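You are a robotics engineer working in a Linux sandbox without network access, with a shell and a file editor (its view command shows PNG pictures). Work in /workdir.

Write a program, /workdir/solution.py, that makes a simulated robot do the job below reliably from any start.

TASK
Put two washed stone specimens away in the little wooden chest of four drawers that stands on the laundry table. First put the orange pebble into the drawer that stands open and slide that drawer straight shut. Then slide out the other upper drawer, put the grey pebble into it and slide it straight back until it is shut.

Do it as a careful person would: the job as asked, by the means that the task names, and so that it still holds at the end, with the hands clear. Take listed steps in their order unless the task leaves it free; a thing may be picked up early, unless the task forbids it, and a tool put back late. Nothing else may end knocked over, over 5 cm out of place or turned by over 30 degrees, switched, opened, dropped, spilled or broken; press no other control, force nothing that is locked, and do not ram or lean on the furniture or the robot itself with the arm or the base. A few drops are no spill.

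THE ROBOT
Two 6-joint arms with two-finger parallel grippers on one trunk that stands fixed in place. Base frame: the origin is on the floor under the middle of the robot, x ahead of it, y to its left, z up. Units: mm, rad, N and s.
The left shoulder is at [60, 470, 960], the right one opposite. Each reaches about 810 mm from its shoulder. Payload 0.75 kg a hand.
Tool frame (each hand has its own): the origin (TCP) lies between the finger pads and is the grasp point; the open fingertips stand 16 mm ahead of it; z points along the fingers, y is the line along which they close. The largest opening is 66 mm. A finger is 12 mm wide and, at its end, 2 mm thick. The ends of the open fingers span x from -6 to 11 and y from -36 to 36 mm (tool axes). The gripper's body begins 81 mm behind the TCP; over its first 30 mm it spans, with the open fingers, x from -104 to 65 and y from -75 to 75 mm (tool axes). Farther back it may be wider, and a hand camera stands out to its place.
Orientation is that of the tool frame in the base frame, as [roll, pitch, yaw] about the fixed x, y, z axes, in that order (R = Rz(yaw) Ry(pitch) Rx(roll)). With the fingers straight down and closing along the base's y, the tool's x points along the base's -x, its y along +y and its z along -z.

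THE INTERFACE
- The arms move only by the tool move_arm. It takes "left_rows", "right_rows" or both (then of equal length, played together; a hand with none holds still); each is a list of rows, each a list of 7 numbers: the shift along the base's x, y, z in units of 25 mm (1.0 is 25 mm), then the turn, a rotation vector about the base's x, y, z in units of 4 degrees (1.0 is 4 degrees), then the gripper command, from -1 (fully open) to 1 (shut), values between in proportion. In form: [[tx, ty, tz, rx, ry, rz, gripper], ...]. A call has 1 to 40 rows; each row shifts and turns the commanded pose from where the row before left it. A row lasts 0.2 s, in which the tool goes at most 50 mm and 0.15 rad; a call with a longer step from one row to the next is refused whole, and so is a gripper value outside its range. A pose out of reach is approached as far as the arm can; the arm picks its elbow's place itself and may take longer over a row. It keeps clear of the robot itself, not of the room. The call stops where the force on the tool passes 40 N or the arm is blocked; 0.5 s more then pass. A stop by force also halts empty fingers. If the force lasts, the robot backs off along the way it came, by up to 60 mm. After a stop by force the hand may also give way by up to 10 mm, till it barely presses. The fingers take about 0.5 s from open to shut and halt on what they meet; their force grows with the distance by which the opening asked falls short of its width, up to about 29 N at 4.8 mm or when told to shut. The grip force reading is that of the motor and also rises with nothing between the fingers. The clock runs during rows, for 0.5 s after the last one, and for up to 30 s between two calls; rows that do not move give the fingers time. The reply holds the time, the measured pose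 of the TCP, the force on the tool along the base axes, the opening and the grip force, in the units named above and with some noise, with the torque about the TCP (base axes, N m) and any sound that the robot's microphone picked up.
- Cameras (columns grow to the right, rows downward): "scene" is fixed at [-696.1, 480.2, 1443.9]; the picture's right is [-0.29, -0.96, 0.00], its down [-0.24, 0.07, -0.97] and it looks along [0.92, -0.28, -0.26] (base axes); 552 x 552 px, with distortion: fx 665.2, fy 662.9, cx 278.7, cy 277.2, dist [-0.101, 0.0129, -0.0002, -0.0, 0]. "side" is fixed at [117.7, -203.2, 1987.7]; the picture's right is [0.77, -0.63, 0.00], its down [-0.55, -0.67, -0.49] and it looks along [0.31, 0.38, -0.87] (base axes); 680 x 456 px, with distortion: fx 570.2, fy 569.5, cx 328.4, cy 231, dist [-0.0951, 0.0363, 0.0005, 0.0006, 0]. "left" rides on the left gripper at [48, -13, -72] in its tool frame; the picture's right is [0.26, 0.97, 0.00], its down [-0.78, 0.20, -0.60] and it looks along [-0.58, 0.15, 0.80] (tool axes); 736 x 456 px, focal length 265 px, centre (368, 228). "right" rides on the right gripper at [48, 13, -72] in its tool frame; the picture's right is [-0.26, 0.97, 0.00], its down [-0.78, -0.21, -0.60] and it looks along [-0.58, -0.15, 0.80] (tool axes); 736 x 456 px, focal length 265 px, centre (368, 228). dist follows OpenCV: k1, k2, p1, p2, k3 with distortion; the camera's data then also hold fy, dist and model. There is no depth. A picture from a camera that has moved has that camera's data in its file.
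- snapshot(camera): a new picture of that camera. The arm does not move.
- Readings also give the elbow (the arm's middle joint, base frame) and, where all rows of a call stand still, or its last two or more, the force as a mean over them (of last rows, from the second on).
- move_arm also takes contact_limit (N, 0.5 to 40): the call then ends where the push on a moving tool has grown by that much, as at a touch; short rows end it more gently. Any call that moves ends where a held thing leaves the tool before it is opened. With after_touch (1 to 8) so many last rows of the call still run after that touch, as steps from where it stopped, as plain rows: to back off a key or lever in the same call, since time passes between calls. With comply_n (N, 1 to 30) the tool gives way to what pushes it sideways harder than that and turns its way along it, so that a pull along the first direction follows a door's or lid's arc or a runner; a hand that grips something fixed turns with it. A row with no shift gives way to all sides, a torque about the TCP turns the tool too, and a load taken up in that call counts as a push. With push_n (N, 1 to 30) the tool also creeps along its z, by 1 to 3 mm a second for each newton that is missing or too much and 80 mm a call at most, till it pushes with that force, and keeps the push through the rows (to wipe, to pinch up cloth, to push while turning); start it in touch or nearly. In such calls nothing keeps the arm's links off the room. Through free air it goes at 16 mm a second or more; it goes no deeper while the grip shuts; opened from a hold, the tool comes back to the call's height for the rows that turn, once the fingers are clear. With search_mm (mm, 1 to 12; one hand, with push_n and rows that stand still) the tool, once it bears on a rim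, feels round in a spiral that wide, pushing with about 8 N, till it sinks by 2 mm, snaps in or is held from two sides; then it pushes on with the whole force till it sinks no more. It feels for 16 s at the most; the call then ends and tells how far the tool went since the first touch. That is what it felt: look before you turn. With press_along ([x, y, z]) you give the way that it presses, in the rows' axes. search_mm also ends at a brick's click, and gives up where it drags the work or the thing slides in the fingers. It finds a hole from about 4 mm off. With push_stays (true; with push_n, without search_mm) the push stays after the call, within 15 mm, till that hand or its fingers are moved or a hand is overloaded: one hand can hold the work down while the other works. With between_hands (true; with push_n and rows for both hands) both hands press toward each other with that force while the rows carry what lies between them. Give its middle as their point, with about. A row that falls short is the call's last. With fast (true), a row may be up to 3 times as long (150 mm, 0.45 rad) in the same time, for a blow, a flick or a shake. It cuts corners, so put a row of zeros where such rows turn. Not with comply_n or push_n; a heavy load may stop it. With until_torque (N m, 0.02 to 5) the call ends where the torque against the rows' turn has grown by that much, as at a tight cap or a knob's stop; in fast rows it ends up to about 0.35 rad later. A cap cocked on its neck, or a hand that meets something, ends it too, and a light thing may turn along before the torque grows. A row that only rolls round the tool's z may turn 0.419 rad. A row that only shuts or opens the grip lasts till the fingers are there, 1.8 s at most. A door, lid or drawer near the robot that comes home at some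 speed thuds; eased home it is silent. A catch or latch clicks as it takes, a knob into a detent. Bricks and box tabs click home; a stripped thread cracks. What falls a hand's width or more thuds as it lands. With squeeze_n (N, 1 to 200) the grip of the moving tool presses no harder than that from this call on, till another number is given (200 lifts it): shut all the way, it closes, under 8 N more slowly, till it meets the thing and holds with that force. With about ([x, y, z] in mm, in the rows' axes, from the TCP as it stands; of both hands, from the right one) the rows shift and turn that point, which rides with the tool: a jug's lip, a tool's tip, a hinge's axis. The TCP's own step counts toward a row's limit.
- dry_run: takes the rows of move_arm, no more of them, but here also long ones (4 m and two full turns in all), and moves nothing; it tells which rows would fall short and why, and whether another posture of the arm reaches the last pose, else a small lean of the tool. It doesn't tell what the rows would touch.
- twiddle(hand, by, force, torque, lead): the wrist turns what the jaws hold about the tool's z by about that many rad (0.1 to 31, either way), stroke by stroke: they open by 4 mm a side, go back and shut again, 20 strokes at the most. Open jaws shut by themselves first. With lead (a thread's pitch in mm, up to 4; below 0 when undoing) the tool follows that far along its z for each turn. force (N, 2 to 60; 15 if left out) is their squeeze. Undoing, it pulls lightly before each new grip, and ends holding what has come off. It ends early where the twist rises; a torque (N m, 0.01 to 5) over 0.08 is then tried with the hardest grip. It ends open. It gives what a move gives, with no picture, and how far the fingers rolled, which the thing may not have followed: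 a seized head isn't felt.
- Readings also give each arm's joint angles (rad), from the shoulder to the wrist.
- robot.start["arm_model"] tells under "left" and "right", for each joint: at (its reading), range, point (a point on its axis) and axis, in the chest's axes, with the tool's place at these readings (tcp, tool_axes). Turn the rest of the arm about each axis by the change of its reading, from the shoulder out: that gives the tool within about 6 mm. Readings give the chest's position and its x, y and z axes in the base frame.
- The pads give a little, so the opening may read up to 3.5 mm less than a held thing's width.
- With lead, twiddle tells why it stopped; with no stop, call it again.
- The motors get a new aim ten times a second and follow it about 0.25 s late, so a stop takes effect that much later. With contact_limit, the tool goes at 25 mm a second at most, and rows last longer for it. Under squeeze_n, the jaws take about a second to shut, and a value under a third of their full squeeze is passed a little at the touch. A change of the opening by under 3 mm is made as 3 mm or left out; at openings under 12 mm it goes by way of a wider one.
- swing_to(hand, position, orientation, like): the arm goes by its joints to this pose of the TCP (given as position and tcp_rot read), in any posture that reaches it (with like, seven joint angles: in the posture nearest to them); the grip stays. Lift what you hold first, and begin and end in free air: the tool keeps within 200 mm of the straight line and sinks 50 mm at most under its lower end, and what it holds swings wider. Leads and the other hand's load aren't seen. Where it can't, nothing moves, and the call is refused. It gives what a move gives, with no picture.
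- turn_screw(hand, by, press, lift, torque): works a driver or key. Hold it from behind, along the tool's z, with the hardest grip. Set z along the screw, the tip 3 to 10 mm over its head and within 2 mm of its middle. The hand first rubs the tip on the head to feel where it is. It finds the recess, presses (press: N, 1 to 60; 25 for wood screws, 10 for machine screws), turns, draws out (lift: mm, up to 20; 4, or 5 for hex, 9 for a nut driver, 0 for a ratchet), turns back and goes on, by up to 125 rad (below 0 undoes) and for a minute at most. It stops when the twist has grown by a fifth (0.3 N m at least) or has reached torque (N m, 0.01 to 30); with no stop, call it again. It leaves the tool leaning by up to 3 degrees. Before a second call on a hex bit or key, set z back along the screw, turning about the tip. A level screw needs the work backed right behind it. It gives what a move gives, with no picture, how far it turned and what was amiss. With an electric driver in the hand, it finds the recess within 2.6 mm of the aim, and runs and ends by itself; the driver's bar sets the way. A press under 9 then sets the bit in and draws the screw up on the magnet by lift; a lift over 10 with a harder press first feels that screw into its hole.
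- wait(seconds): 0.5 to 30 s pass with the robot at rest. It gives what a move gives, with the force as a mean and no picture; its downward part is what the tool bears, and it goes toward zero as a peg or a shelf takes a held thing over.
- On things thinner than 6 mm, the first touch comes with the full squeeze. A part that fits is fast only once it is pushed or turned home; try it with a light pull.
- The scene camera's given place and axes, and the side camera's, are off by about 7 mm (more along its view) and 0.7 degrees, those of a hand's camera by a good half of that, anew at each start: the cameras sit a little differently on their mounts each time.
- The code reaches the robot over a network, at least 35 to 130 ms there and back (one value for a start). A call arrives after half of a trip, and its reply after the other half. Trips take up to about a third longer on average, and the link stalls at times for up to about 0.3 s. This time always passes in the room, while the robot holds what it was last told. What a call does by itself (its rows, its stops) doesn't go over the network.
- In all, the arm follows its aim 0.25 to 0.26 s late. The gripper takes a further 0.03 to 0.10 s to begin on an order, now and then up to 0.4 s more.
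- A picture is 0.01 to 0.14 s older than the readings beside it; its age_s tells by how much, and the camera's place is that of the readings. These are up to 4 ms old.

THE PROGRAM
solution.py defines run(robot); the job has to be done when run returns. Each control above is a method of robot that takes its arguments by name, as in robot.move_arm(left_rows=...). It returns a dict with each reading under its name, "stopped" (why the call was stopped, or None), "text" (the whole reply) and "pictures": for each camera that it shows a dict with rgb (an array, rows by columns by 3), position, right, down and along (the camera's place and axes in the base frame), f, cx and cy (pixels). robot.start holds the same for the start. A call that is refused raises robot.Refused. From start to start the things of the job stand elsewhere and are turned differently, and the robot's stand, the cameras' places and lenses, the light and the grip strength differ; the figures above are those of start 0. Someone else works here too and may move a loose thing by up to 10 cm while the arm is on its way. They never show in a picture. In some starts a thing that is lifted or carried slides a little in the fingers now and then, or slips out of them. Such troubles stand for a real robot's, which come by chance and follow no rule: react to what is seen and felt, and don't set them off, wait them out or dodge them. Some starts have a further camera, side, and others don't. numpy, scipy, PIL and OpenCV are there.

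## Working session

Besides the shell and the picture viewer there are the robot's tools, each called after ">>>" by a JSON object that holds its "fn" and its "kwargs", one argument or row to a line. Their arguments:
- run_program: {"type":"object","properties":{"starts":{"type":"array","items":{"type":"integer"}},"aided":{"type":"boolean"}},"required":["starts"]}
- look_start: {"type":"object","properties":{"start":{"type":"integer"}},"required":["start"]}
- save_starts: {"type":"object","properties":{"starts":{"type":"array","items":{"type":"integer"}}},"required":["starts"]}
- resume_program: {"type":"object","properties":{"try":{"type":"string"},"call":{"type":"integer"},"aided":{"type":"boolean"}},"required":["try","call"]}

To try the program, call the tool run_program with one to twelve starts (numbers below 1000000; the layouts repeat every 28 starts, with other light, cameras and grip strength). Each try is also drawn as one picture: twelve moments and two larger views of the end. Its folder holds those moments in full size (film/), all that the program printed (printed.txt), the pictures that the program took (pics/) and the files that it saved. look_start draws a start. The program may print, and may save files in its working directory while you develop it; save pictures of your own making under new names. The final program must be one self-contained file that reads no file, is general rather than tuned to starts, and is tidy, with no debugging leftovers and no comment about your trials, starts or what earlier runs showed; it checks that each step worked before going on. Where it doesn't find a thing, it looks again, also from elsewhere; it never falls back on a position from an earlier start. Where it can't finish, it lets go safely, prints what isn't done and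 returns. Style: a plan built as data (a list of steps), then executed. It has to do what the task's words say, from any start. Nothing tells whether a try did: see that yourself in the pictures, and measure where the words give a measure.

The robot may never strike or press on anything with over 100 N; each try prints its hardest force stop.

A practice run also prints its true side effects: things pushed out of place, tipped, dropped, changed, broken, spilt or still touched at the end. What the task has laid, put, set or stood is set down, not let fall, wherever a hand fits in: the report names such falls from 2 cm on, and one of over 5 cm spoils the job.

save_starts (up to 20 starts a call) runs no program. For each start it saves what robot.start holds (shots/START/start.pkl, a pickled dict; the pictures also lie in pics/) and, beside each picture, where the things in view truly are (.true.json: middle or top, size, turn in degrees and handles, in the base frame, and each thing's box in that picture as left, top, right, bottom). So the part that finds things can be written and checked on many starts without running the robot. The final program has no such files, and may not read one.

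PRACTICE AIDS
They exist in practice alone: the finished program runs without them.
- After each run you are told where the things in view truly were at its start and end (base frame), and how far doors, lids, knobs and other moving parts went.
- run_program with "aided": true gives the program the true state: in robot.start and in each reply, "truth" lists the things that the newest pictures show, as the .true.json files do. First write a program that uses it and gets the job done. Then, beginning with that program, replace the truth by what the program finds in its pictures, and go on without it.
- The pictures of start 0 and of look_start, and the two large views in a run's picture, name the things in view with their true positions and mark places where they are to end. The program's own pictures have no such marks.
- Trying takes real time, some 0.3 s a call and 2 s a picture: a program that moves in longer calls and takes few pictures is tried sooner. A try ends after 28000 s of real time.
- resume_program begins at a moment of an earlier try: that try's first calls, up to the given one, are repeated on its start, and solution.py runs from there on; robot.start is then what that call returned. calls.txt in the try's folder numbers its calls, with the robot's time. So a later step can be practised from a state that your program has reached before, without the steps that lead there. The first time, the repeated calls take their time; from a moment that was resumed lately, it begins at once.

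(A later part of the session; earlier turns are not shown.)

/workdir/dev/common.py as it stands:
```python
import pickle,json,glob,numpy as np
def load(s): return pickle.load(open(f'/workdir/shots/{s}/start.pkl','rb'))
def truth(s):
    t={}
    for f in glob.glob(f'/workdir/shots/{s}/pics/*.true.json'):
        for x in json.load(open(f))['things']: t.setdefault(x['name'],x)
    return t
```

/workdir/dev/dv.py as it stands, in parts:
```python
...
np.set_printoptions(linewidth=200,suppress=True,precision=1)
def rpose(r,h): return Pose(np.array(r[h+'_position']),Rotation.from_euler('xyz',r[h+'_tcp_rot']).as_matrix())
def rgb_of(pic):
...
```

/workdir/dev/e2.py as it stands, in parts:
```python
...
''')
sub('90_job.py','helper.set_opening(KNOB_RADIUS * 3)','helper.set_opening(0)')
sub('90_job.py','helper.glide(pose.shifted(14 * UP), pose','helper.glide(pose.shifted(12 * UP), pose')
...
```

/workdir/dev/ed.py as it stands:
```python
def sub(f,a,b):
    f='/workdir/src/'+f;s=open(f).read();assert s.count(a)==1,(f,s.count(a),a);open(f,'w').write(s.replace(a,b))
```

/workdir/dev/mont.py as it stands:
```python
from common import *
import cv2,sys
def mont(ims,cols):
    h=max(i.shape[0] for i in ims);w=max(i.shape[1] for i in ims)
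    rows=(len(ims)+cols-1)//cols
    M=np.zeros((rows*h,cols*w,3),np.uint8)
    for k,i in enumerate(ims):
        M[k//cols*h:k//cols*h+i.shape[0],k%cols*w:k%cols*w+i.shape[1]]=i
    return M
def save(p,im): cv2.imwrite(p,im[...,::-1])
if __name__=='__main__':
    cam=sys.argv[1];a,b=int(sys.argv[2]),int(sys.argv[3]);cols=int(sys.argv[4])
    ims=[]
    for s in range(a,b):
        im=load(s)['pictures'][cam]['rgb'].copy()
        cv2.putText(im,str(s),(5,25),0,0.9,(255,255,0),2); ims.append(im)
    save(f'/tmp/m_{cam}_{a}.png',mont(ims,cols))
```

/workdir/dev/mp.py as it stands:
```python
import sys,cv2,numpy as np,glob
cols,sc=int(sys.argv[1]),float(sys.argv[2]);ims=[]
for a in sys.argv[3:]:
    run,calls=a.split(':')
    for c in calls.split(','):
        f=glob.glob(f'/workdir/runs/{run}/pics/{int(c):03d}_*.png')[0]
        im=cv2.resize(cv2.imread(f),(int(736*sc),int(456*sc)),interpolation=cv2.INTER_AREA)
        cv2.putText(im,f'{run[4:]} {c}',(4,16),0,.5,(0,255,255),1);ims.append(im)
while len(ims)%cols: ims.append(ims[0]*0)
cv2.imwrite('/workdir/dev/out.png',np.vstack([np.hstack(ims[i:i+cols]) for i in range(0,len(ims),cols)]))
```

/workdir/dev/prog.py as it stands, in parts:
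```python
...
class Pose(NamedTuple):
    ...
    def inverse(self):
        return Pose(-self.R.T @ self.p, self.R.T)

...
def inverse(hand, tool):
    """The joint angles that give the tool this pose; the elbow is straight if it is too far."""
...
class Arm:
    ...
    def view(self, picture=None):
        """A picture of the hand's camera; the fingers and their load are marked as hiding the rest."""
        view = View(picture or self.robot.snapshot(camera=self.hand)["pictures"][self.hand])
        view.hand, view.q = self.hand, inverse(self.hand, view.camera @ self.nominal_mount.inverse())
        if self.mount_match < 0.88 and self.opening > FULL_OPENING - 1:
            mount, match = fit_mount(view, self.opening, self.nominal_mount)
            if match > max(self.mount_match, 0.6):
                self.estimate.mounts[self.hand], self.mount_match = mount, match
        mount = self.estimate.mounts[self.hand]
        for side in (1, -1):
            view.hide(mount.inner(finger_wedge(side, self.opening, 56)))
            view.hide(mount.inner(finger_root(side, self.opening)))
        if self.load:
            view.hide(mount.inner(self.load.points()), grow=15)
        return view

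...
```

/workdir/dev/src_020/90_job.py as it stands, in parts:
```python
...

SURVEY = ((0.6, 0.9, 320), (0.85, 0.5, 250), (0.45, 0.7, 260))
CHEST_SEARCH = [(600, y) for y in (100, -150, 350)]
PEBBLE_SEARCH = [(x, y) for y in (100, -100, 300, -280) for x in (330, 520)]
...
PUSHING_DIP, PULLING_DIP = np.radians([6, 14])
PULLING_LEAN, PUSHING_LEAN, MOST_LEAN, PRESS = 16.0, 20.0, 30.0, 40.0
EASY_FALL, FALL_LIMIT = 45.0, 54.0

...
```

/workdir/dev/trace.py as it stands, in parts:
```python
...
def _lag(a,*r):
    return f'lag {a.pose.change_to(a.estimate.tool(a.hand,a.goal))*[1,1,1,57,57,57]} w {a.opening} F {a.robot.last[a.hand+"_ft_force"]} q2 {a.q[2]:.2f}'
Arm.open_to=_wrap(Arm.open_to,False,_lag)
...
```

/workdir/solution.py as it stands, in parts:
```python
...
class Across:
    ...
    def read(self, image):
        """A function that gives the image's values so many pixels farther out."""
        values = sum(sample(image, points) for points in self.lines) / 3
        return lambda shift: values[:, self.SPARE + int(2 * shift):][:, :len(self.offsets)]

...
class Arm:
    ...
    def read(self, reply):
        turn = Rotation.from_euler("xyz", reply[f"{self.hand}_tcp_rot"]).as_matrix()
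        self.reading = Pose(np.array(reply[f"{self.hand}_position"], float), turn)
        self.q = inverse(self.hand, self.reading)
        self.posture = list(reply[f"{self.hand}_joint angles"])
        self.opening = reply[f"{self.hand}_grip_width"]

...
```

```bash
cd /workdir/dev && cat > t46.py <<'EOF'
from dv import *
import sys
np.set_printoptions(precision=3,suppress=True,linewidth=200)
st,L=pickle.load(open(f'/workdir/runs/{sys.argv[1]}/log.pkl','rb'))
h=sys.argv[2]
for i in range(int(sys.argv[3]),int(sys.argv[4])):
    n,k,r=L[i-1]
    if n=='snapshot': print(i,'snap');continue
    P=Pose(np.array(r[h+'_position']),Rotation.from_euler('xyz',r[h+'_tcp_rot']).as_matrix())
    rows=np.array(k.get(h+'_rows',[[0]*7]))
    print(i,n,len(rows),'sum',(rows[:,:3].sum(0)*25).round(1),(rows[:,3:6].sum(0)*4).round(1),'pos',P.p,'q',inverse(h,P),'F',r[h+'_ft_force'], r['text'][:100].replace('\n',' ') if 'short' in r['text'] or 'reach' in r['text'] else '')
EOF
python3 t46.py 020_start1779 left 163 180; python3 mp.py 3 0.6 020_start1779:52,55,57,91,94,96
```

```text
163 move_arm 12 sum [-11.6   4.4  97.3] [-2.6 -1.2 -0.6] pos [324.7 -17.9 986.2] q [ 1.093  0.605  0.933 -0.056  1.426  0.389] F [0.3, 0.8, -8.8] 
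164 move_arm 12 sum [139.3 154.1 127.4] [-11.3 -20.6  19.2] pos [ 466.7  127.8 1122. ] q [ 0.777  0.238  1.168 -0.224  1.178  0.411] F [12.5, -15.6, 7.8] 
165 snap
166 move_arm 9 sum [ 83.5 -14.2 -53.7] [ 0.5  5.2 14.9] pos [ 544.4  118.5 1082.7] q [ 0.715  0.593  0.713 -0.271  1.362  0.577] F [-22.2, 17.3, -12.8] 
167 snap
168 move_arm 3 sum [-1.4 -2.5 -2.6] [-0.4  0.7 -0.2] pos [ 544.3  116.4 1080.9] q [ 0.715  0.608  0.689 -0.259  1.378  0.579] F [-21.5, 18.6, -12.6] 
169 move_arm 3 sum [-3.3  5.8 17.3] [-0.4 -1.9 -0.3] pos [ 545.   118.4 1078. ] q [ 0.715  0.602  0.71  -0.271  1.367  0.579] F [24.4, -20.8, 10.0] 
170 move_arm 3 sum [ 0.3 -2.6  9.8] [-1.4 -0.8 -0.2] pos [ 545.6  115.8 1084.2] q [ 0.715  0.6    0.699 -0.263  1.359  0.577] F [0.4, -0.6, -7.8] 
171 move_arm 3 sum [  2.4   0.1 -37. ] [3.4 3.3 0.3] pos [ 543.4  119.5 1067.8] q [ 0.715  0.599  0.745 -0.271  1.355  0.579] F [-16.6, 13.2, -9.6] 
172 swing_to 1 sum [0 0 0] [0 0 0] pos [ 543.2  119.2 1068.9] q [ 0.715  0.599  0.742 -0.268  1.357  0.576] F [6.7, -6.8, 4.3] 
173 move_arm 8 sum [-83.3   8.8  63.7] [ -1.5  -6.2 -15.2] pos [ 464.5  127.  1126.9] q [ 0.782  0.233  1.161 -0.226  1.184  0.413] F [15.0, -15.3, 9.4] 
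174 snap
175 move_arm 9 sum [ 88.  -10.2 -62.3] [ 1.3  5.7 15.7] pos [ 544.4  117.4 1075.5] q [ 0.715  0.609  0.704 -0.266  1.374  0.578] F [-7.6, 6.3, -2.2] 
176 snap
177 move_arm 3 sum [-4.5  3.4 22.5] [-1.5 -2.  -0.2] pos [ 544.5  119.2 1077.4] q [ 0.713  0.588  0.74  -0.269  1.346  0.583] F [23.9, -21.2, 9.8] 
178 move_arm 3 sum [  2.1  -6.8 -20. ] [ 1.6  1.6 -0.5] pos [ 545.9  118.3 1078.7] q [ 0.713  0.607  0.699 -0.268  1.372  0.573] F [-20.8, 18.9, -13.2] 
179 move_arm 3 sum [-4.9  2.8 20.6] [-1.6 -1.6  0.2] pos [ 544.8  116.8 1076.8] q [ 0.716  0.609  0.702 -0.267  1.371  0.576] F [2.0, 0.1, -8.4] 
```

View /workdir/dev/out.png

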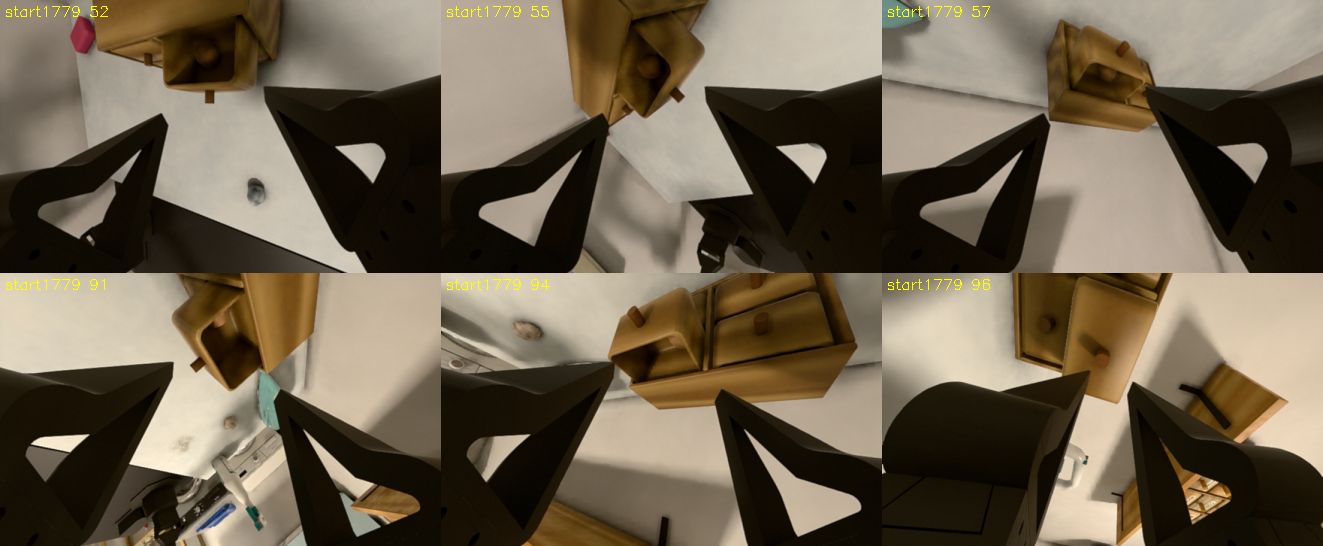

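```bash
cd /workdir/dev; grep -l roundness t*.py; cd ../runs; for d in 01[5-9]_* 020_*; do [ -f $d/trace.txt ] && echo $d $(grep -E "roundness|is_filled" $d/trace.txt | sed -E 's/.*roundness view +([01]) => ([0-9.]+).*/\2/; s/.*is_filled +(\w)\w+ ([01]) => (\w).*/[\1\2\3]/' | tr '\n' ' '); done
```

```text
t19.py
t25.py
trace.py
015_start100 1.00 [l1T] 0.97 [l0T]
015_start103 0.97 [l1T] 0.97 [l0T]
015_start105 0.94 [r1T] 1.00 [l0T]
015_start108 1.00 [l1T] 0.96 [l0T]
015_start86 1.00 [l1T] 1.00 [l0T]
015_start89 1.00 [l1T] 0.90 [l0T]
015_start91 0.98 [l1T] 0.99 [l0T]
015_start92
015_start94 0.99 [l1T] 0.97 [l0T]
015_start95 1.00 [l1T] 0.94 [l0T]
015_start96 1.00 [l1T] 0.95 [l0T]
015_start97 0.94 [l1T] 0.97 [l0T]
016_start12 1.00 [l1T] 1.00 [l0T]
016_start16 0.96 [l1T] 0.80 [l0T]
016_start17 1.00 [l1T] 0.98 [l0T]
016_start22 1.00 [l1T] 1.00 [l0T]
016_start23 1.00 [l1T] 0.96 [l0T]
016_start25 1.00 [l1T] 0.90 [l0T]
017_start1 1.00 [l1T] 0.97 [l0T]
017_start11 1.00 [l1T] 0.94 [l0T]
017_start14 1.00 [l1T] 1.00 [l0T]
017_start26 1.00 [l1T] 1.00 [l0T]
017_start27 1.00 [l1T] 1.00 [l0T]
017_start7 0.84 [l1T] 1.00 [l0T]
019_start1340 0.95 [l1T] 0.99 [l0T]
019_start560002 1.00 [l1T] 1.00 [l0T]
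019_start883 0.85 [r1T] 0.99 [l0T]
019_start9344 0.97 [l1T] 0.96 [l0T]
020_start1161 0.98 [l1T] 0.97 [l0T]
020_start1477 0.98 [r1T] 1.00 [l0T]
020_start1779 0.79 0.74 0.68 [r1F] 0.70 0.68 0.50 [l1F] 1.00 [l0T]
020_start2096 0.97 [l1T] 1.00 [l0T]
020_start2382 1.00 [l1T] 0.96 [l0T]
020_start2700 1.00 [l1T] 0.99 [l0T]
020_start3001 1.00 [l1T] 0.91 [l0T]
020_start3324 1.00 [l1T] 0.98 [l0T]
020_start3630 0.99 [l1T] 1.00 [l0T]
020_start3929 1.00 [l1T] 1.00 [l0T]
020_start4234 0.97 [l1T] 0.99 [l0T]
020_start4536 1.00 [l1T] 0.95 [l0T]
```

```bash
cd /workdir/dev && cat t25.py; cat dv.py; ls -la *.pkl
```

```text
from dv import *
import glob
class F:
    def __init__(s,cam): s.cam=cam;s.openings=np.array([55,55.])
    def camera_at_chest(s,v): return s.cam,None
R={}
for f in sorted(glob.glob('../runs/01[34]*/cases.pkl')):
  for i,(run,c,lab,p,clear,cam,dr,ok) in enumerate(pickle.load(open(f,'rb'))):
    v=View(p);v.clear=clear.astype('f4');R.setdefault((i%2,lab),[]).append(roundness(v,F(cam),dr))
np.set_printoptions(precision=2)
for k in sorted(R): print(k,np.sort(R[k]))
import sys,pickle,time
sys.path.insert(0,'/workdir/dev')
from prog import *
import prog
from mont import mont,save
from common import load,truth
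np.set_printoptions(linewidth=200,suppress=True,precision=1)
def rpose(r,h): return Pose(np.array(r[h+'_position']),Rotation.from_euler('xyz',r[h+'_tcp_rot']).as_matrix())
def rgb_of(pic):
    rgb=pic['rgb']
    if 'dist' in pic: rgb=cv2.undistort(rgb,np.array([[pic['f'],0,pic['cx']-.5],[0,pic['fy'],pic['cy']-.5],[0,0,1]]),np.array(pic['dist'],float))
    return rgb.copy()
def draw(rgb,v,E):
    im=rgb.copy();m=v.clear==0;im[m]=im[m]*.7+[0,0,50]
    cam=E.camera_at_chest(v)[0];e=chest_edges(v,cam,E.openings,3)
    if e is not None:
        for u,s,o in zip(v.pixels(cam.inner(e.points)),e.sure,e.sure*0): cv2.circle(im,tuple(u.round().astype(int)),1,(0,255,0) if s and abs(o)<1.5 else (255,0,0),-1)
    return im
def start_views(d,E):
    V={}
    for c,pic in d['pictures'].items():
        v=View(pic)
        if c in SIDES:
            T=rpose(d,c);w=d[c+'_grip_width'];E.mounts[c],g=fit_mount(v,w,T.inverse()@v.camera);v.hand=c;v.q=inverse(c,T);v.g=g
            for sd in(1,-1): v.hide(E.mounts[c].inner(finger_wedge(sd,w,56)));v.hide(E.mounts[c].inner(finger_root(sd,w)))
        V[c]=v
    return V
def commands(run):
    """yield (hand, qc, q, reply, kwargs) for every motion call"""
    st,L=pickle.load(open(f'/workdir/runs/{run}/log.pkl','rb'));cmd={}
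    for n,k,r in L:
        if n=='swing_to': cmd[k['hand']]=Pose(np.array(k['position']),Rotation.from_euler('xyz',k['orientation']).as_matrix())
        if n=='move_arm':
            for h in SIDES:
                if h+'_rows' in k:
                    for row in k[h+'_rows']: cmd[h]=cmd[h].nudged(np.r_[np.array(row[:3])*25,np.radians(row[3:6])*4])
                    yield h,inverse(h,cmd[h]),inverse(h,rpose(r,h)),r,k
-rw-r--r-- 1 agent agent 572974222 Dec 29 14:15 grey.pkl
-rw-r--r-- 1 agent agent      7958 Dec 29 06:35 mounts.pkl
-rw-r--r-- 1 agent agent 564582479 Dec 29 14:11 orange.pkl
-rw-r--r-- 1 agent agent      7214 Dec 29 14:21 t44.pkl
```

```bash
cd /workdir/dev && python3 t25.py; cat t19.py | head -40; cat t40.py | head -30
```

```text
(0, '-') [0.44 0.48 0.52 0.53 0.54 0.56 0.57 0.66 0.67 0.68 0.72 0.72]
(0, 'g') [0.62 0.71 0.78 0.82 0.86 0.9  0.94 0.94 0.95 0.95 0.96]
(0, 'o') [0.45 0.46 0.52 0.52 0.54 0.57 0.6  0.62 0.63 0.63 0.66 0.69 0.72 0.95 1.  ]
(1, '-') [0.5  0.58 0.61 0.61 0.62 0.62 0.63 0.63 0.64 0.64 0.66 0.69]
(1, 'g') [0.97 0.97 0.98 0.98 0.99 0.99 0.99 0.99 0.99 1.   1.  ]
(1, 'o') [0.88 0.9  0.93 0.96 0.96 0.97 0.99 0.99 1.   1.   1.   1.   1.   1.   1.  ]
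from dv import *
import glob
def roundness(view,camera,drawer,image,cap,k=1.0,tol=3):
    xs,ys=np.arange(-50,-1.),np.arange(-42,43.)
    local=camera.inner(corners(xs,ys+DRAWER_Y[drawer],[DRAWER_RIM])).reshape(len(xs),len(ys),3)
    flat=cv2.GaussianBlur(sample(image,view.pixels(local)),(0,0),0.7)
    dx,dy=np.gradient(flat)*view.shows(local)
    best=0
    A=np.arange(20)*np.pi/10
    edges=[np.pad(cv2.dilate(np.clip((np.abs(dx*np.cos(a)+dy*np.sin(a))-k*np.abs(dy*np.cos(a)-dx*np.sin(a)))/cap,0,1),np.ones((tol,tol))),20) for a in A]
    for radius in range(10,17):
        votes=np.mean([np.roll(e,(round(radius*np.cos(a)),round(radius*np.sin(a))),(0,1)) for e,a in zip(edges,A)],0)
        best=max(best,votes.max())
    return best
R={}
for f in sorted(glob.glob('../runs/*/cases.pkl')):
  for i,(run,c,lab,p,clear,cam,dr,ok) in enumerate(pickle.load(open(f,'rb'))):
    if run<'013' : continue
    v=View(p);v.clear=clear.astype('f4');lin=np.exp(.5*v.light)
    R.setdefault((i%2,lab),[]).append([roundness(v,cam,dr,*im) for im in ((v.light,.08),(v.light,.15),(v.light,.1,2),(lin,.03),(lin,.05),(lin,.03,2))])
np.set_printoptions(precision=2)
for k in sorted(R):
    print(k)
    for r in np.array(R[k]).T: print('  ',np.sort(r))
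from dv import *
import dataclasses
from t34 import pic
np.set_printoptions(precision=2)
D=pickle.load(open('orange.pkl','rb'))
def mk(lo,hi,cap):
    def f(view):
        wood=0.44*(1-np.exp(-view.yellowness/0.51))
        return (np.minimum((view.redness+view.yellowness)/0.6,cap)*ramp(view.redness-wood,lo,hi)*ramp(view.yellowness,0,0.1)*ramp(view.light,-2.2,-1.8))
    return f
def both(cap):
    def f(view):
        wood=0.44*(1-np.exp(-view.yellowness/0.51))
        hue=np.maximum(1-ramp(view.yellowness-view.redness,0.15,0.3),ramp(view.redness-wood,-.01,.03))
        return (np.minimum((view.redness+view.yellowness)/0.6,cap)*hue*ramp(view.yellowness,0,0.1)*ramp(view.light,-2.2,-1.8))
    return f
VAR={'old':orange_tint,'c-4..2':mk(-.04,.02,1.2),'nocap':mk(-.04,.02,9)}
res={k:[] for k in VAR};fal={k:[] for k in VAR}
for run,state,centre,items in D:
    E=Estimate();E.state=state
    for c,h,p,cl,cam,before in items:
        v=View(p);v.clear=np.unpackbits(cl)[:v.clear.size].reshape(v.clear.shape).astype(np.float32);cam=Pose(*cam)
        loc=cam.inner(Stone(centre,np.diag([24,24,14.])**2).points())
        vis=before and h=='left' and c and np.linalg.norm(cam.p-centre)<330 and v.shows(loc).all() and chest_clearance(E,np.linspace(cam.p,centre,100))>20
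        for k,f in VAR.items():
            S=sightings(v,cam,dataclasses.replace(ORANGE,tint=f),E.table)
            S=[s for s in S if chest_clearance(E,np.linspace(cam.p,s.stone.centre,100))>3]
            t=[s for s in S if before and np.linalg.norm(s.stone.centre-centre)<(25 if vis else 60)]
            if vis: res[k].append((t[0].score,np.linalg.norm(t[0].stone.centre-centre)) if t else (0,25))
            fal[k]+=[(round(s.score,2),run[4:],c,h[0],s.stone.centre[:2].round(),'NEAR'*int(s.whole and np.linalg.norm(cam.p-s.stone.centre)<380)) for s in S if not any(s is x for x in t) and s.score>.1]
```

```bash
cd /workdir && python3 dev/build.py final && wc -l solution.py && awk 'length>120{print FILENAME": "FNR}' solution.py; python3 -m pyflakes solution.py 2>&1 | head; python3 - <<'EOF'
import ast,re,collections
s=open('/workdir/solution.py').read();t=ast.parse(s)
names=set()
for n in ast.walk(t):
    if isinstance(n,(ast.FunctionDef,ast.ClassDef)): names.add(n.name)
    if isinstance(n,ast.Name) and isinstance(n.ctx,ast.Store): names.add(n.id)
    if isinstance(n,ast.Attribute) and isinstance(n.ctx,ast.Store): names.add(n.attr)
    if isinstance(n,ast.alias): names.add(n.asname or n.name)
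    if isinstance(n,ast.arg): names.add(n.arg)
print([n for n in names if len(re.findall(r'\b'+re.escape(n)+r'\b',s))<2])
print(re.findall(r'.*(?:open\(|pickle|truth|print\().*',s))
EOF
cat src/40_estimate.py src/60_room.py
```

```text
1664 solution.py
python3.13: No module named pyflakes
['__matmul__', 'run']
['            print(f"The {pebble.name} was let go in the drawer; it shows neither there nor on the table.")', '            print(f"{name}: {trouble}")', '                print("Not done: " + "; ".join(name for name, _, _ in undone))', '    print("Done: both pebbles are in their drawers, and the drawers are shut.")']
# -------------------------------------------------------- where the chest and the hands truly are

CHEST, OPENINGS, WOBBLE = slice(0, 4), slice(4, 6), slice(24, 30)
ARM_ERRORS = {"left": slice(6, 15), "right": slice(15, 24)}
ARM_SPREAD = np.r_[np.radians([1.5, 0.8, 0.8, 3.5, 1.5, 2.5]), 4, 4, 4]


class Estimate:
    """A Kalman filter fed with the chest's outline in the pictures.

    Its state is the chest's place and yaw, how far each upper drawer is open, each arm's joint
    offsets and base shift, and the error of the one picture at hand.
    """

    def __init__(self):
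        self.state = np.zeros(30)
        self.state[2] = TABLE_HEIGHT
        self.covariance = np.diag(np.r_[1, 1, 4, 0.01, 0.1, 0.1, ARM_SPREAD, ARM_SPREAD, np.ones(6)] ** 2)
        self.mounts = {}

    @property
    def chest(self):
        return Pose(self.state[:3].copy(), rotation(UP * self.state[3]))

    @property
    def yaw(self):
        return self.state[3]

    @property
    def table(self):
        return self.state[2]

    @property
    def openings(self):
        return self.state[OPENINGS].copy()

    def copy(self):
        twin = Estimate()
        twin.take(self)
        return twin

    def take(self, other):
        self.state, self.covariance, self.mounts = other.state.copy(), other.covariance.copy(), other.mounts

    def reset(self, indices, values, spreads):
        self.state[indices] = values
        self.covariance[indices, :] = self.covariance[:, indices] = 0
        self.covariance[indices, indices] = np.square(spreads)

    def put_chest(self, x, y, yaw):
        self.reset([0, 1, 3], [x, y, yaw], [120, 120, 0.3])

    def put_drawer(self, drawer, opening, spread=1.5):
        self.reset([OPENINGS.start + drawer], [opening], [spread])

    def loosen_chest(self, spread):
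        self.covariance[[0, 1, 3], [0, 1, 3]] += np.array([spread, spread, spread / 150]) ** 2

    def supposing(self, place, openings):
        """A copy that has the chest roughly at a place (x, y, yaw), and its drawers open by so much."""
        rival = self.copy()
        rival.put_chest(*place)
        for drawer, opening in enumerate(openings):
            rival.put_drawer(drawer, opening, 4 if opening else 0.5)
        return rival

    def slid(self, drawer, opening, knob):
        """A copy in which a drawer is open by so much, and the chest has followed its knob for the rest."""
        rival = self.copy()
        rival.state[:2] += (knob - self.chest.outer(knob_middle(drawer, opening)))[:2]
        rival.put_drawer(drawer, opening, 4)
        rival.loosen_chest(4)
        return rival

    def tool(self, hand, q):
        """The true pose of a tool when its joints read q."""
        errors = self.state[ARM_ERRORS[hand]]
        return forward(hand, q + errors[:6])[0].shifted(errors[6:])

    def joints(self, hand, tool):
        """What the joints read when the tool truly has this pose."""
        errors = self.state[ARM_ERRORS[hand]]
        return inverse(hand, tool.shifted(-errors[6:])) - errors[:6]

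    def camera(self, view):
        return self.tool(view.hand, view.q) @ self.mounts[view.hand] if view.hand else view.camera

    def camera_at_chest(self, view):
        """The camera's pose in the chest's frame, and how it changes with the state."""
        chest, camera, slopes = self.chest, self.camera(view), np.zeros((6, len(self.state)))
        if view.hand:
            block = ARM_ERRORS[view.hand]
            errors = self.state[block]
            _, axes, points = forward(view.hand, view.q + errors[:6])
            slopes[:, block] = np.c_[np.c_[np.cross(axes, camera.p - errors[6:] - points), axes].T, np.eye(6, 3)]
        slopes[:, CHEST] = -np.c_[np.eye(6, 3), np.r_[np.cross(UP, camera.p - chest.p), UP]]
        slopes[:, WOBBLE] = np.eye(6)
        return chest.inverse() @ camera.nudged(self.state[WOBBLE]), np.kron(np.eye(2), chest.R.T) @ slopes

    def absorb(self, views, rivals=None):
        """Take in pictures if the chest can be matched in all of them; tells whether it could.

        With rival estimates to start from, the one that matches best is taken on.
        """
        best, lead = None, 0
        for rival in rivals or [self]:
            trial, total = rival.copy(), 0
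            for view in views:
                total += trial.match(view)
                if total < 0:
                    break
            if total > lead:
                best, lead = trial, total
        if best:
            self.take(best)
        return best is not None

    def match(self, view):
        """Update by a picture; gives by how many outline points it agrees, endlessly few if it does not."""
        trials = [self.copy(), self.copy()]
        counts = [trial.fit(view, search) for trial, search in zip(trials, (False, True))]
        best = int(np.argmax([agree - differ for agree, differ in counts]))
        agree, differ = counts[best]
        self.take(trials[best])
        return agree - differ if agree >= max(60, 1.5 * differ) else -np.inf

    def fit(self, view, search):
        """Update by a picture; gives how many outline points then agree with it, and how many do not."""
        wobble = (0.7, 0.003) if view.hand else (8, 0.012)
        self.reset(np.r_[WOBBLE], 0, np.repeat(wobble, 3))
        self.loosen_chest(0.5)
        before, stiffness = self.state.copy(), np.linalg.inv(self.covariance)
        if search:
            camera, slopes = self.camera_at_chest(view)
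            spread = np.diag(slopes @ self.covariance @ slopes.T)
            doubt = np.sqrt(spread[:3].max() / (camera.p @ camera.p) + spread[3:].max())
            turn = turn_onto_wood(view, camera, self.openings, min(0.04 + 4 * doubt, 0.45))
            self.state[WOBBLE.start + 3:] = self.chest.R @ turn
        for reach in (24, 24, 16, 10, 6, 4, 3, 3)[0 if search else 2:]:
            openings = self.openings
            edges = chest_edges(view, self.camera_at_chest(view)[0], openings, reach)
            if edges is None:
                return 0, 0
            slides = edges.drawer[:, None] == [0, 1]
            for _ in range(3):
                camera, slopes = self.camera_at_chest(view)
                points = edges.points - np.outer(slides @ (self.openings - openings), X_AXIS)
                errors, by_camera = edge_errors(view, camera, points, edges.normals, edges.found)
                jacobian = by_camera @ slopes
                jacobian[:, OPENINGS] = by_camera[:, :1] * slides
                weighted = jacobian.T * edges.sure * edge_weights(errors, reach)
                information = weighted @ jacobian + stiffness
                self.state += np.linalg.solve(information, weighted @ errors - stiffness @ (self.state - before))
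        self.covariance = np.linalg.inv(information)
        agree = edges.sure & (np.abs(errors) < 1.5)
        return agree.sum(), np.where(edges.faint, 0.3, 1)[~agree].sum()


# ------------------------------------------------------------------------------------ clearances


def solid_distance(*excess):
    """Signed distance to a prism, from the signed distances to its outlines at right angles."""
    excess = np.array(np.broadcast_arrays(*excess))
    return np.sqrt((np.maximum(excess, 0) ** 2).sum(0)) + np.minimum(excess.max(0), 0)


def between(value, low, high):
    return np.maximum(low - value, value - high)


def chest_distance(points, openings):
    """Signed distance from points of the chest's frame to the chest."""
    x, y, z = np.moveaxis(points, -1, 0)
    body = solid_distance(between(x, 0, CHEST_DEPTH), np.abs(y) - CHEST_HALF_WIDTH, z - CHEST_HEIGHT)
    others = []
    for drawer, opening in enumerate(openings):
        aside, front = np.abs(y - DRAWER_Y[drawer]), DRAWER_FACE - opening
        plan = solid_distance(front + DRAWER_ROUNDING - x,
                              aside - DRAWER_HALF_WIDTH + DRAWER_ROUNDING) - DRAWER_ROUNDING
        hollow = np.maximum(plan + DRAWER_WALL, x - front - DRAWER_LENGTH)
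        body = np.maximum(body, -np.maximum(hollow, between(z, DRAWER_FLOOR, CHEST_HEIGHT - TOP_BOARD)))
        walls = np.maximum(plan, -plan - DRAWER_WALL)
        upper_knob, lower_knob = (np.hypot(aside, z - level) - KNOB_RADIUS
                                  for level in (KNOB_HEIGHT, LOWER_KNOB_HEIGHT))
        others += [solid_distance(walls, between(z, DRAWER_BOTTOM, DRAWER_RIM), x - 10),
                   solid_distance(plan, between(z, DRAWER_BOTTOM, DRAWER_FLOOR), x - 10),
                   solid_distance(upper_knob, between(x, KNOB_END - opening, front)),
                   solid_distance(lower_knob, between(x, KNOB_END, 0))]
    return np.min([body] + others, axis=0)


def box_skin(low, high, spacing=18):
    points = corners(*(np.linspace(a, b, int((b - a) / spacing) + 2) for a, b in zip(low, high)))
    return points[((points == low) | (points == high)).any(1)]


def finger_points(opening):
    return np.concatenate([finger_wedge(side, opening, length)[4:] for side in (1, -1) for length in range(0, 51, 3)]
                          + [finger_root(side, opening) for side in (1, -1)])


def hand_points(hand, opening):
    """Points all over a hand, in the tool's frame: fingers, rail, camera, mount and wrist."""
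    lens = 13 * SIDES[hand]
    boxes = (((-30, -75, -100), (30, 75, -72)), ((30, lens - 16, -98), (65, lens + 16, -62)),
             ((-104, -38, -135), (-20, 38, -81)), ((-35, -35, -230), (35, 35, -100)))
    return np.concatenate([finger_points(opening)] + [box_skin(low, high) for low, high in boxes])


def placed(poses, points):
    return np.array([pose.outer(points) for pose in poses])


def chest_clearance(estimate, points):
    return chest_distance(estimate.chest.inner(points), estimate.openings).min(-1)
```

```bash
cd /workdir && cat src/80_planning.py
```

```text
# ------------------------------------------------------------------------------------- planning

KNOB_HOLD, PRESSING_TIP = np.array([3.3, 0.0, 11.5]), np.array([9.0, 0.0, FINGERTIP])
PEBBLE_OPENING, KNOB_OPENING, RELEASE_PLAY = 58.0, 26.0, 7.0
LOW_THINGS = 30.0
REST_WAIST = 0.35


def holding(point, place, axes):
    """The pose with these axes that has a point of the tool at a place."""
    return Pose(place - axes @ point, axes)


def pebble_hold(height):
    """The point of the tool where the middle of a pebble of this height is held."""
    return np.array([1.5, 0.0, FINGERTIP - min(height / 2 - 1.5, 10)])


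def backed(pose, distance):
    return pose.shifted(-distance * pose.R[:, 2])


def way_up(grasp):
    return [grasp, backed(grasp, 10).shifted(8 * UP), backed(grasp, 60).shifted(12 * UP)]


def rest_posture(waist):
    """Joint readings that have the hand drawn in and high over all that stands on the table."""
    return np.array([waist, -0.45, 1.4, 0.0, 1.95, 0.0])


def clearances(arm, other, poses):
    """For each pose, how far a hand keeps from the chest, from low things and from the other hand."""
    points = placed(poses, arm.points())
    apart = cKDTree(other.pose.outer(other.points())).query(points, distance_upper_bound=80)[0]
    return np.minimum(chest_clearance(arm.estimate, points),
                      np.minimum(points[..., 2] - arm.estimate.table - LOW_THINGS, apart - 10).min(-1))


def plan_route(arm, other, start, end):
    """Joint readings to sweep through on the way to end: none if the way is clear, else higher ones."""
    def raised(q, height):
        pose = arm.estimate.tool(arm.hand, q)
        higher = pose.shifted(height * UP + 0.5 * height * unit((shoulder(arm.hand) - pose.p) * [1, 1, 0]))
        return arm.joints(higher) if arm.reaches(higher) else q

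    def shortfall(route):
        way = np.concatenate([np.linspace(a, b, 14) for a, b in zip([start] + route, route)])
        poses = [arm.estimate.tool(arm.hand, q) for q in way]
        room, places = clearances(arm, other, poses), np.array([pose.p for pose in poses])
        wanted = np.minimum(25, np.minimum(*(room[i] - 2 + 0.1 * np.linalg.norm(places - places[i], axis=1)
                                             for i in (0, -1))))
        return max((wanted - room).max(), 0)

    routes = [[end]]
    for height in (50, 100, 170):
        routes += [[raised(start, height), end], [raised(end, height), end],
                   [raised(start, height), raised(end, height), end]]
    routes.append([raised(start, 60), rest_posture(start[0]), rest_posture(end[0]), raised(end, 60), end])
    return next((route for route in routes if not shortfall(route)), None) or min(routes, key=shortfall)


def viewpoint(arm, other, target, tilt, heading, distance, roll=0.0):
    """A pose that looks at a target past the fingers, flatter and from farther off if need be, or None."""
    sight = unit([-0.2, -0.05 * SIDES[arm.hand], 1])
    for flatter, farther in product(np.radians(range(0, 46, 5)), (0, 50, 100)):
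        axes = aim(tilt + flatter, heading, heading + np.pi / 2 + roll)
        pose = holding(arm.estimate.mounts[arm.hand].p + sight * (distance + farther), target, axes)
        if arm.reaches(pose) and clearances(arm, other, [pose])[0] > 20:
            return pose
    return None


def plan_grasp(arm, stone, scene):
    """The most upright pose that takes a lying pebble by a narrow side, clear of a scene's chest, or None."""
    points, bearing, options = hand_points(arm.hand, PEBBLE_OPENING), arm.bearing(stone.centre), []
    for tilt, swerve, twist in product(np.radians(range(0, 56, 5)), np.radians(range(-60, 61, 20)),
                                       np.radians(range(-180, 180, 15))):
        axes = aim(tilt, bearing + swerve, bearing + swerve + np.pi / 2 + twist)
        closing = axes[:, 1]
        width = stone.width(closing)
        askew = np.linalg.norm(np.cross(closing, stone.shape @ closing)) / (width / 2) ** 2
        cost = width + 12 * tilt + 40 * abs(closing[2]) + 25 * askew + abs(swerve + twist) + 0.3 * abs(swerve)
        options.append((cost, axes))
    options.sort(key=lambda option: option[0])
    for stretch, (_, axes) in product((0, 0.16), options):
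        pose = holding(pebble_hold(stone.width(UP)), stone.centre, axes)
        if arm.reaches(pose, backed(pose, 80), pose.shifted(15 * UP), stretch=stretch):
            way = placed([backed(pose, distance) for distance in (0, 25, 50, 80)], points)
            fingertips = points[:, 2] > 0
            heights = way[..., 2] - scene.table
            if (chest_clearance(scene, way).min() > 8 and heights[:, fingertips].min() > -1.5
                    and heights[:, ~fingertips].min() > 4):
                return pose
    return None


def plan_laying(arm, place):
    """The pose that lays a held pebble on a place of the table as it lay before, or None."""
    taken = arm.taken_at
    turn = rotation(UP * (arm.bearing(place) - arm.bearing(taken.p)))
    pose = Pose(np.r_[place[:2], taken.p[2]], turn @ taken.R)
    well_off = arm.estimate.chest.inner(place)[0] < -DRAWER_TRAVEL - 130
    return pose if well_off and arm.reaches(*way_up(pose)) else None


def most_upright(arm, point, place, heading, closing):
    """The least tilted pose within reach that has a point of the tool at a place, or None."""
    low, high, found = -0.02, 1.2, None
    for _ in range(8):
        tilt = (low + high) / 2
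        pose = holding(point, place, aim(tilt, heading, closing))
        if arm.reaches(pose):
            high, found = tilt, pose
        else:
            low = tilt
    return found


def descent(arm, load, drawer, heading, closing):
    """How far a held pebble falls after going down an open drawer as far as there is room, and the poses."""
    chest, openings = arm.estimate.chest, arm.estimate.openings
    hand = hand_points(arm.hand, load.width(Y_AXIS) + RELEASE_PLAY)
    points = np.r_[load.points(), hand[hand[:, 2] > -105]]
    middle = np.array([(DRAWER_FACE + DRAWER_WALL - openings[drawer]) / 2, DRAWER_Y[drawer]])
    sideways = corners(np.linspace(-2, 2, 5), np.linspace(-2, 2, 5), [0])
    centre, path, fall = np.r_[middle, CHEST_HEIGHT + 26], [], np.inf
    while fall > 2:
        centre = centre - 2 * UP
        pose = most_upright(arm, load.centre, chest.outer(centre), heading, closing)
        if pose is None:
            break
        local = chest.inner(pose.outer(points))
        near = np.maximum(local[local[:, 2] < CHEST_HEIGHT + 7], [-np.inf, -np.inf, DRAWER_FLOOR + 7])
        room = chest_distance(sideways[:, None] + near, openings).min(1, initial=6)
        best = np.argmax(room - 0.03 * np.linalg.norm((centre + sideways)[:, :2] - middle, axis=1))
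        if room[best] < 2 or local[:, 2].min() < DRAWER_FLOOR:
            break
        centre = centre + sideways[best]
        path.append(pose.shifted(chest.R @ sideways[best]))
        fall = centre[2] - load.width(pose.R[2]) / 2 - DRAWER_FLOOR
    return fall, path


def plan_descent(arm, load, drawer):
    """The least fall with which a held pebble can be let go in a drawer, and the way down to there."""
    chest, yaw = arm.estimate.chest, arm.estimate.yaw
    toward = arm.bearing(chest.outer(DRAWER_Y[drawer] * Y_AXIS)) - yaw
    return min((descent(arm, load, drawer, yaw + share * toward, yaw + np.pi / 2 + twist * share * toward)
                for share, twist in product((0.3, 0.55, 0.8), (0.3, 0.8))), key=lambda option: option[0])


def knob_pose(chest, drawer, opening, axes):
    """The tool's pose that holds a knob; axes are the tool's in the chest's frame."""
    return chest @ holding(KNOB_HOLD, knob_middle(drawer, opening), axes)


def plan_knob(arm, drawer, dip):
    """Tool axes, in the chest's frame, that reach a knob over all of its way, or None.

    The fingers close on it from above and below. Where they dip, they pry the knob's end up,
    which keeps the light chest from tipping over toward a pull.
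    """
    for swerve in np.radians([0, 10, 20, 30, 40]):
        axes = aim(np.pi / 2 - dip, swerve * SIDES[arm.hand]) @ rotation(-UP * SIDES[arm.hand] * np.pi / 2)
        ends = [knob_pose(arm.estimate.chest, drawer, opening, axes) for opening in (-12, DRAWER_TRAVEL + 50)]
        if arm.reaches(*ends, stretch=-0.1):
            return axes
    return None


def plan_press(arm, drawer):
    """A pose that has the fingertips on the near corner of the chest's top, away from a drawer, or None."""
    side = SIDES[arm.hand]
    for stretch, inset, swerve, tilt in product((-0.25, -0.1, 0), (25, 18, 12), (0, 0.25),
                                                np.radians(range(30, 79, 3))):
        spot = arm.estimate.chest.outer([inset, (inset - CHEST_HALF_WIDTH) * side, CHEST_HEIGHT])
        pose = holding(PRESSING_TIP, spot, aim(tilt, arm.bearing(spot) - swerve * side))
        if DRAWER_Y[drawer] * side > 0 and arm.reaches(pose, pose.shifted(12 * UP), stretch=stretch):
            return pose
    return None
```

```bash
cd /workdir/dev && cat > e61.py <<'EOF'
from ed import sub
sub('90_job.py', """(0.45, 0.7, 260))
""", """(0.45, 0.7, 260))  # tilt, share of the arm's bearing, distance
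""")
sub('90_job.py', """PULLING_LEAN, PUSHING_LEAN, MOST_LEAN, PRESS = 16.0, 20.0, 30.0, 40.0
""", """# The soft arms hold the light chest down by aiming so far below the knob, or below the chest's top.
PULLING_LEAN, PUSHING_LEAN, MOST_LEAN, PRESS = 16.0, 20.0, 30.0, 40.0
""")
EOF
python3 e61.py && cd .. && python3 dev/build.py final && awk 'length>120{print FILENAME": "FNR}' solution.py; python3 -c "import solution" && rm -rf __pycache__ && cp -r src dev/src_021 && cp solution.py dev/solution_021.py && md5sum solution.py && tail -5 solution.py; python3 -c "print([l+28*k for l,k in zip((1,3,4,7,8,10,11,14,16,17,19,22),range(201,2000,137))])"
```

```text
16306c867f87ec8fd652649dff0f53b8  solution.py
            undone = PLAN[index:-1] if carry_out(job, *PLAN[-1]) else PLAN[index:]
            if undone:
                print("Not done: " + "; ".join(name for name, _, _ in undone))
                return
    print("Done: both pebbles are in their drawers, and the drawers are shut.")
[5629, 9467, 13304, 17143, 20980, 24818, 28655, 32494, 36332, 40169, 44007, 47846]
```

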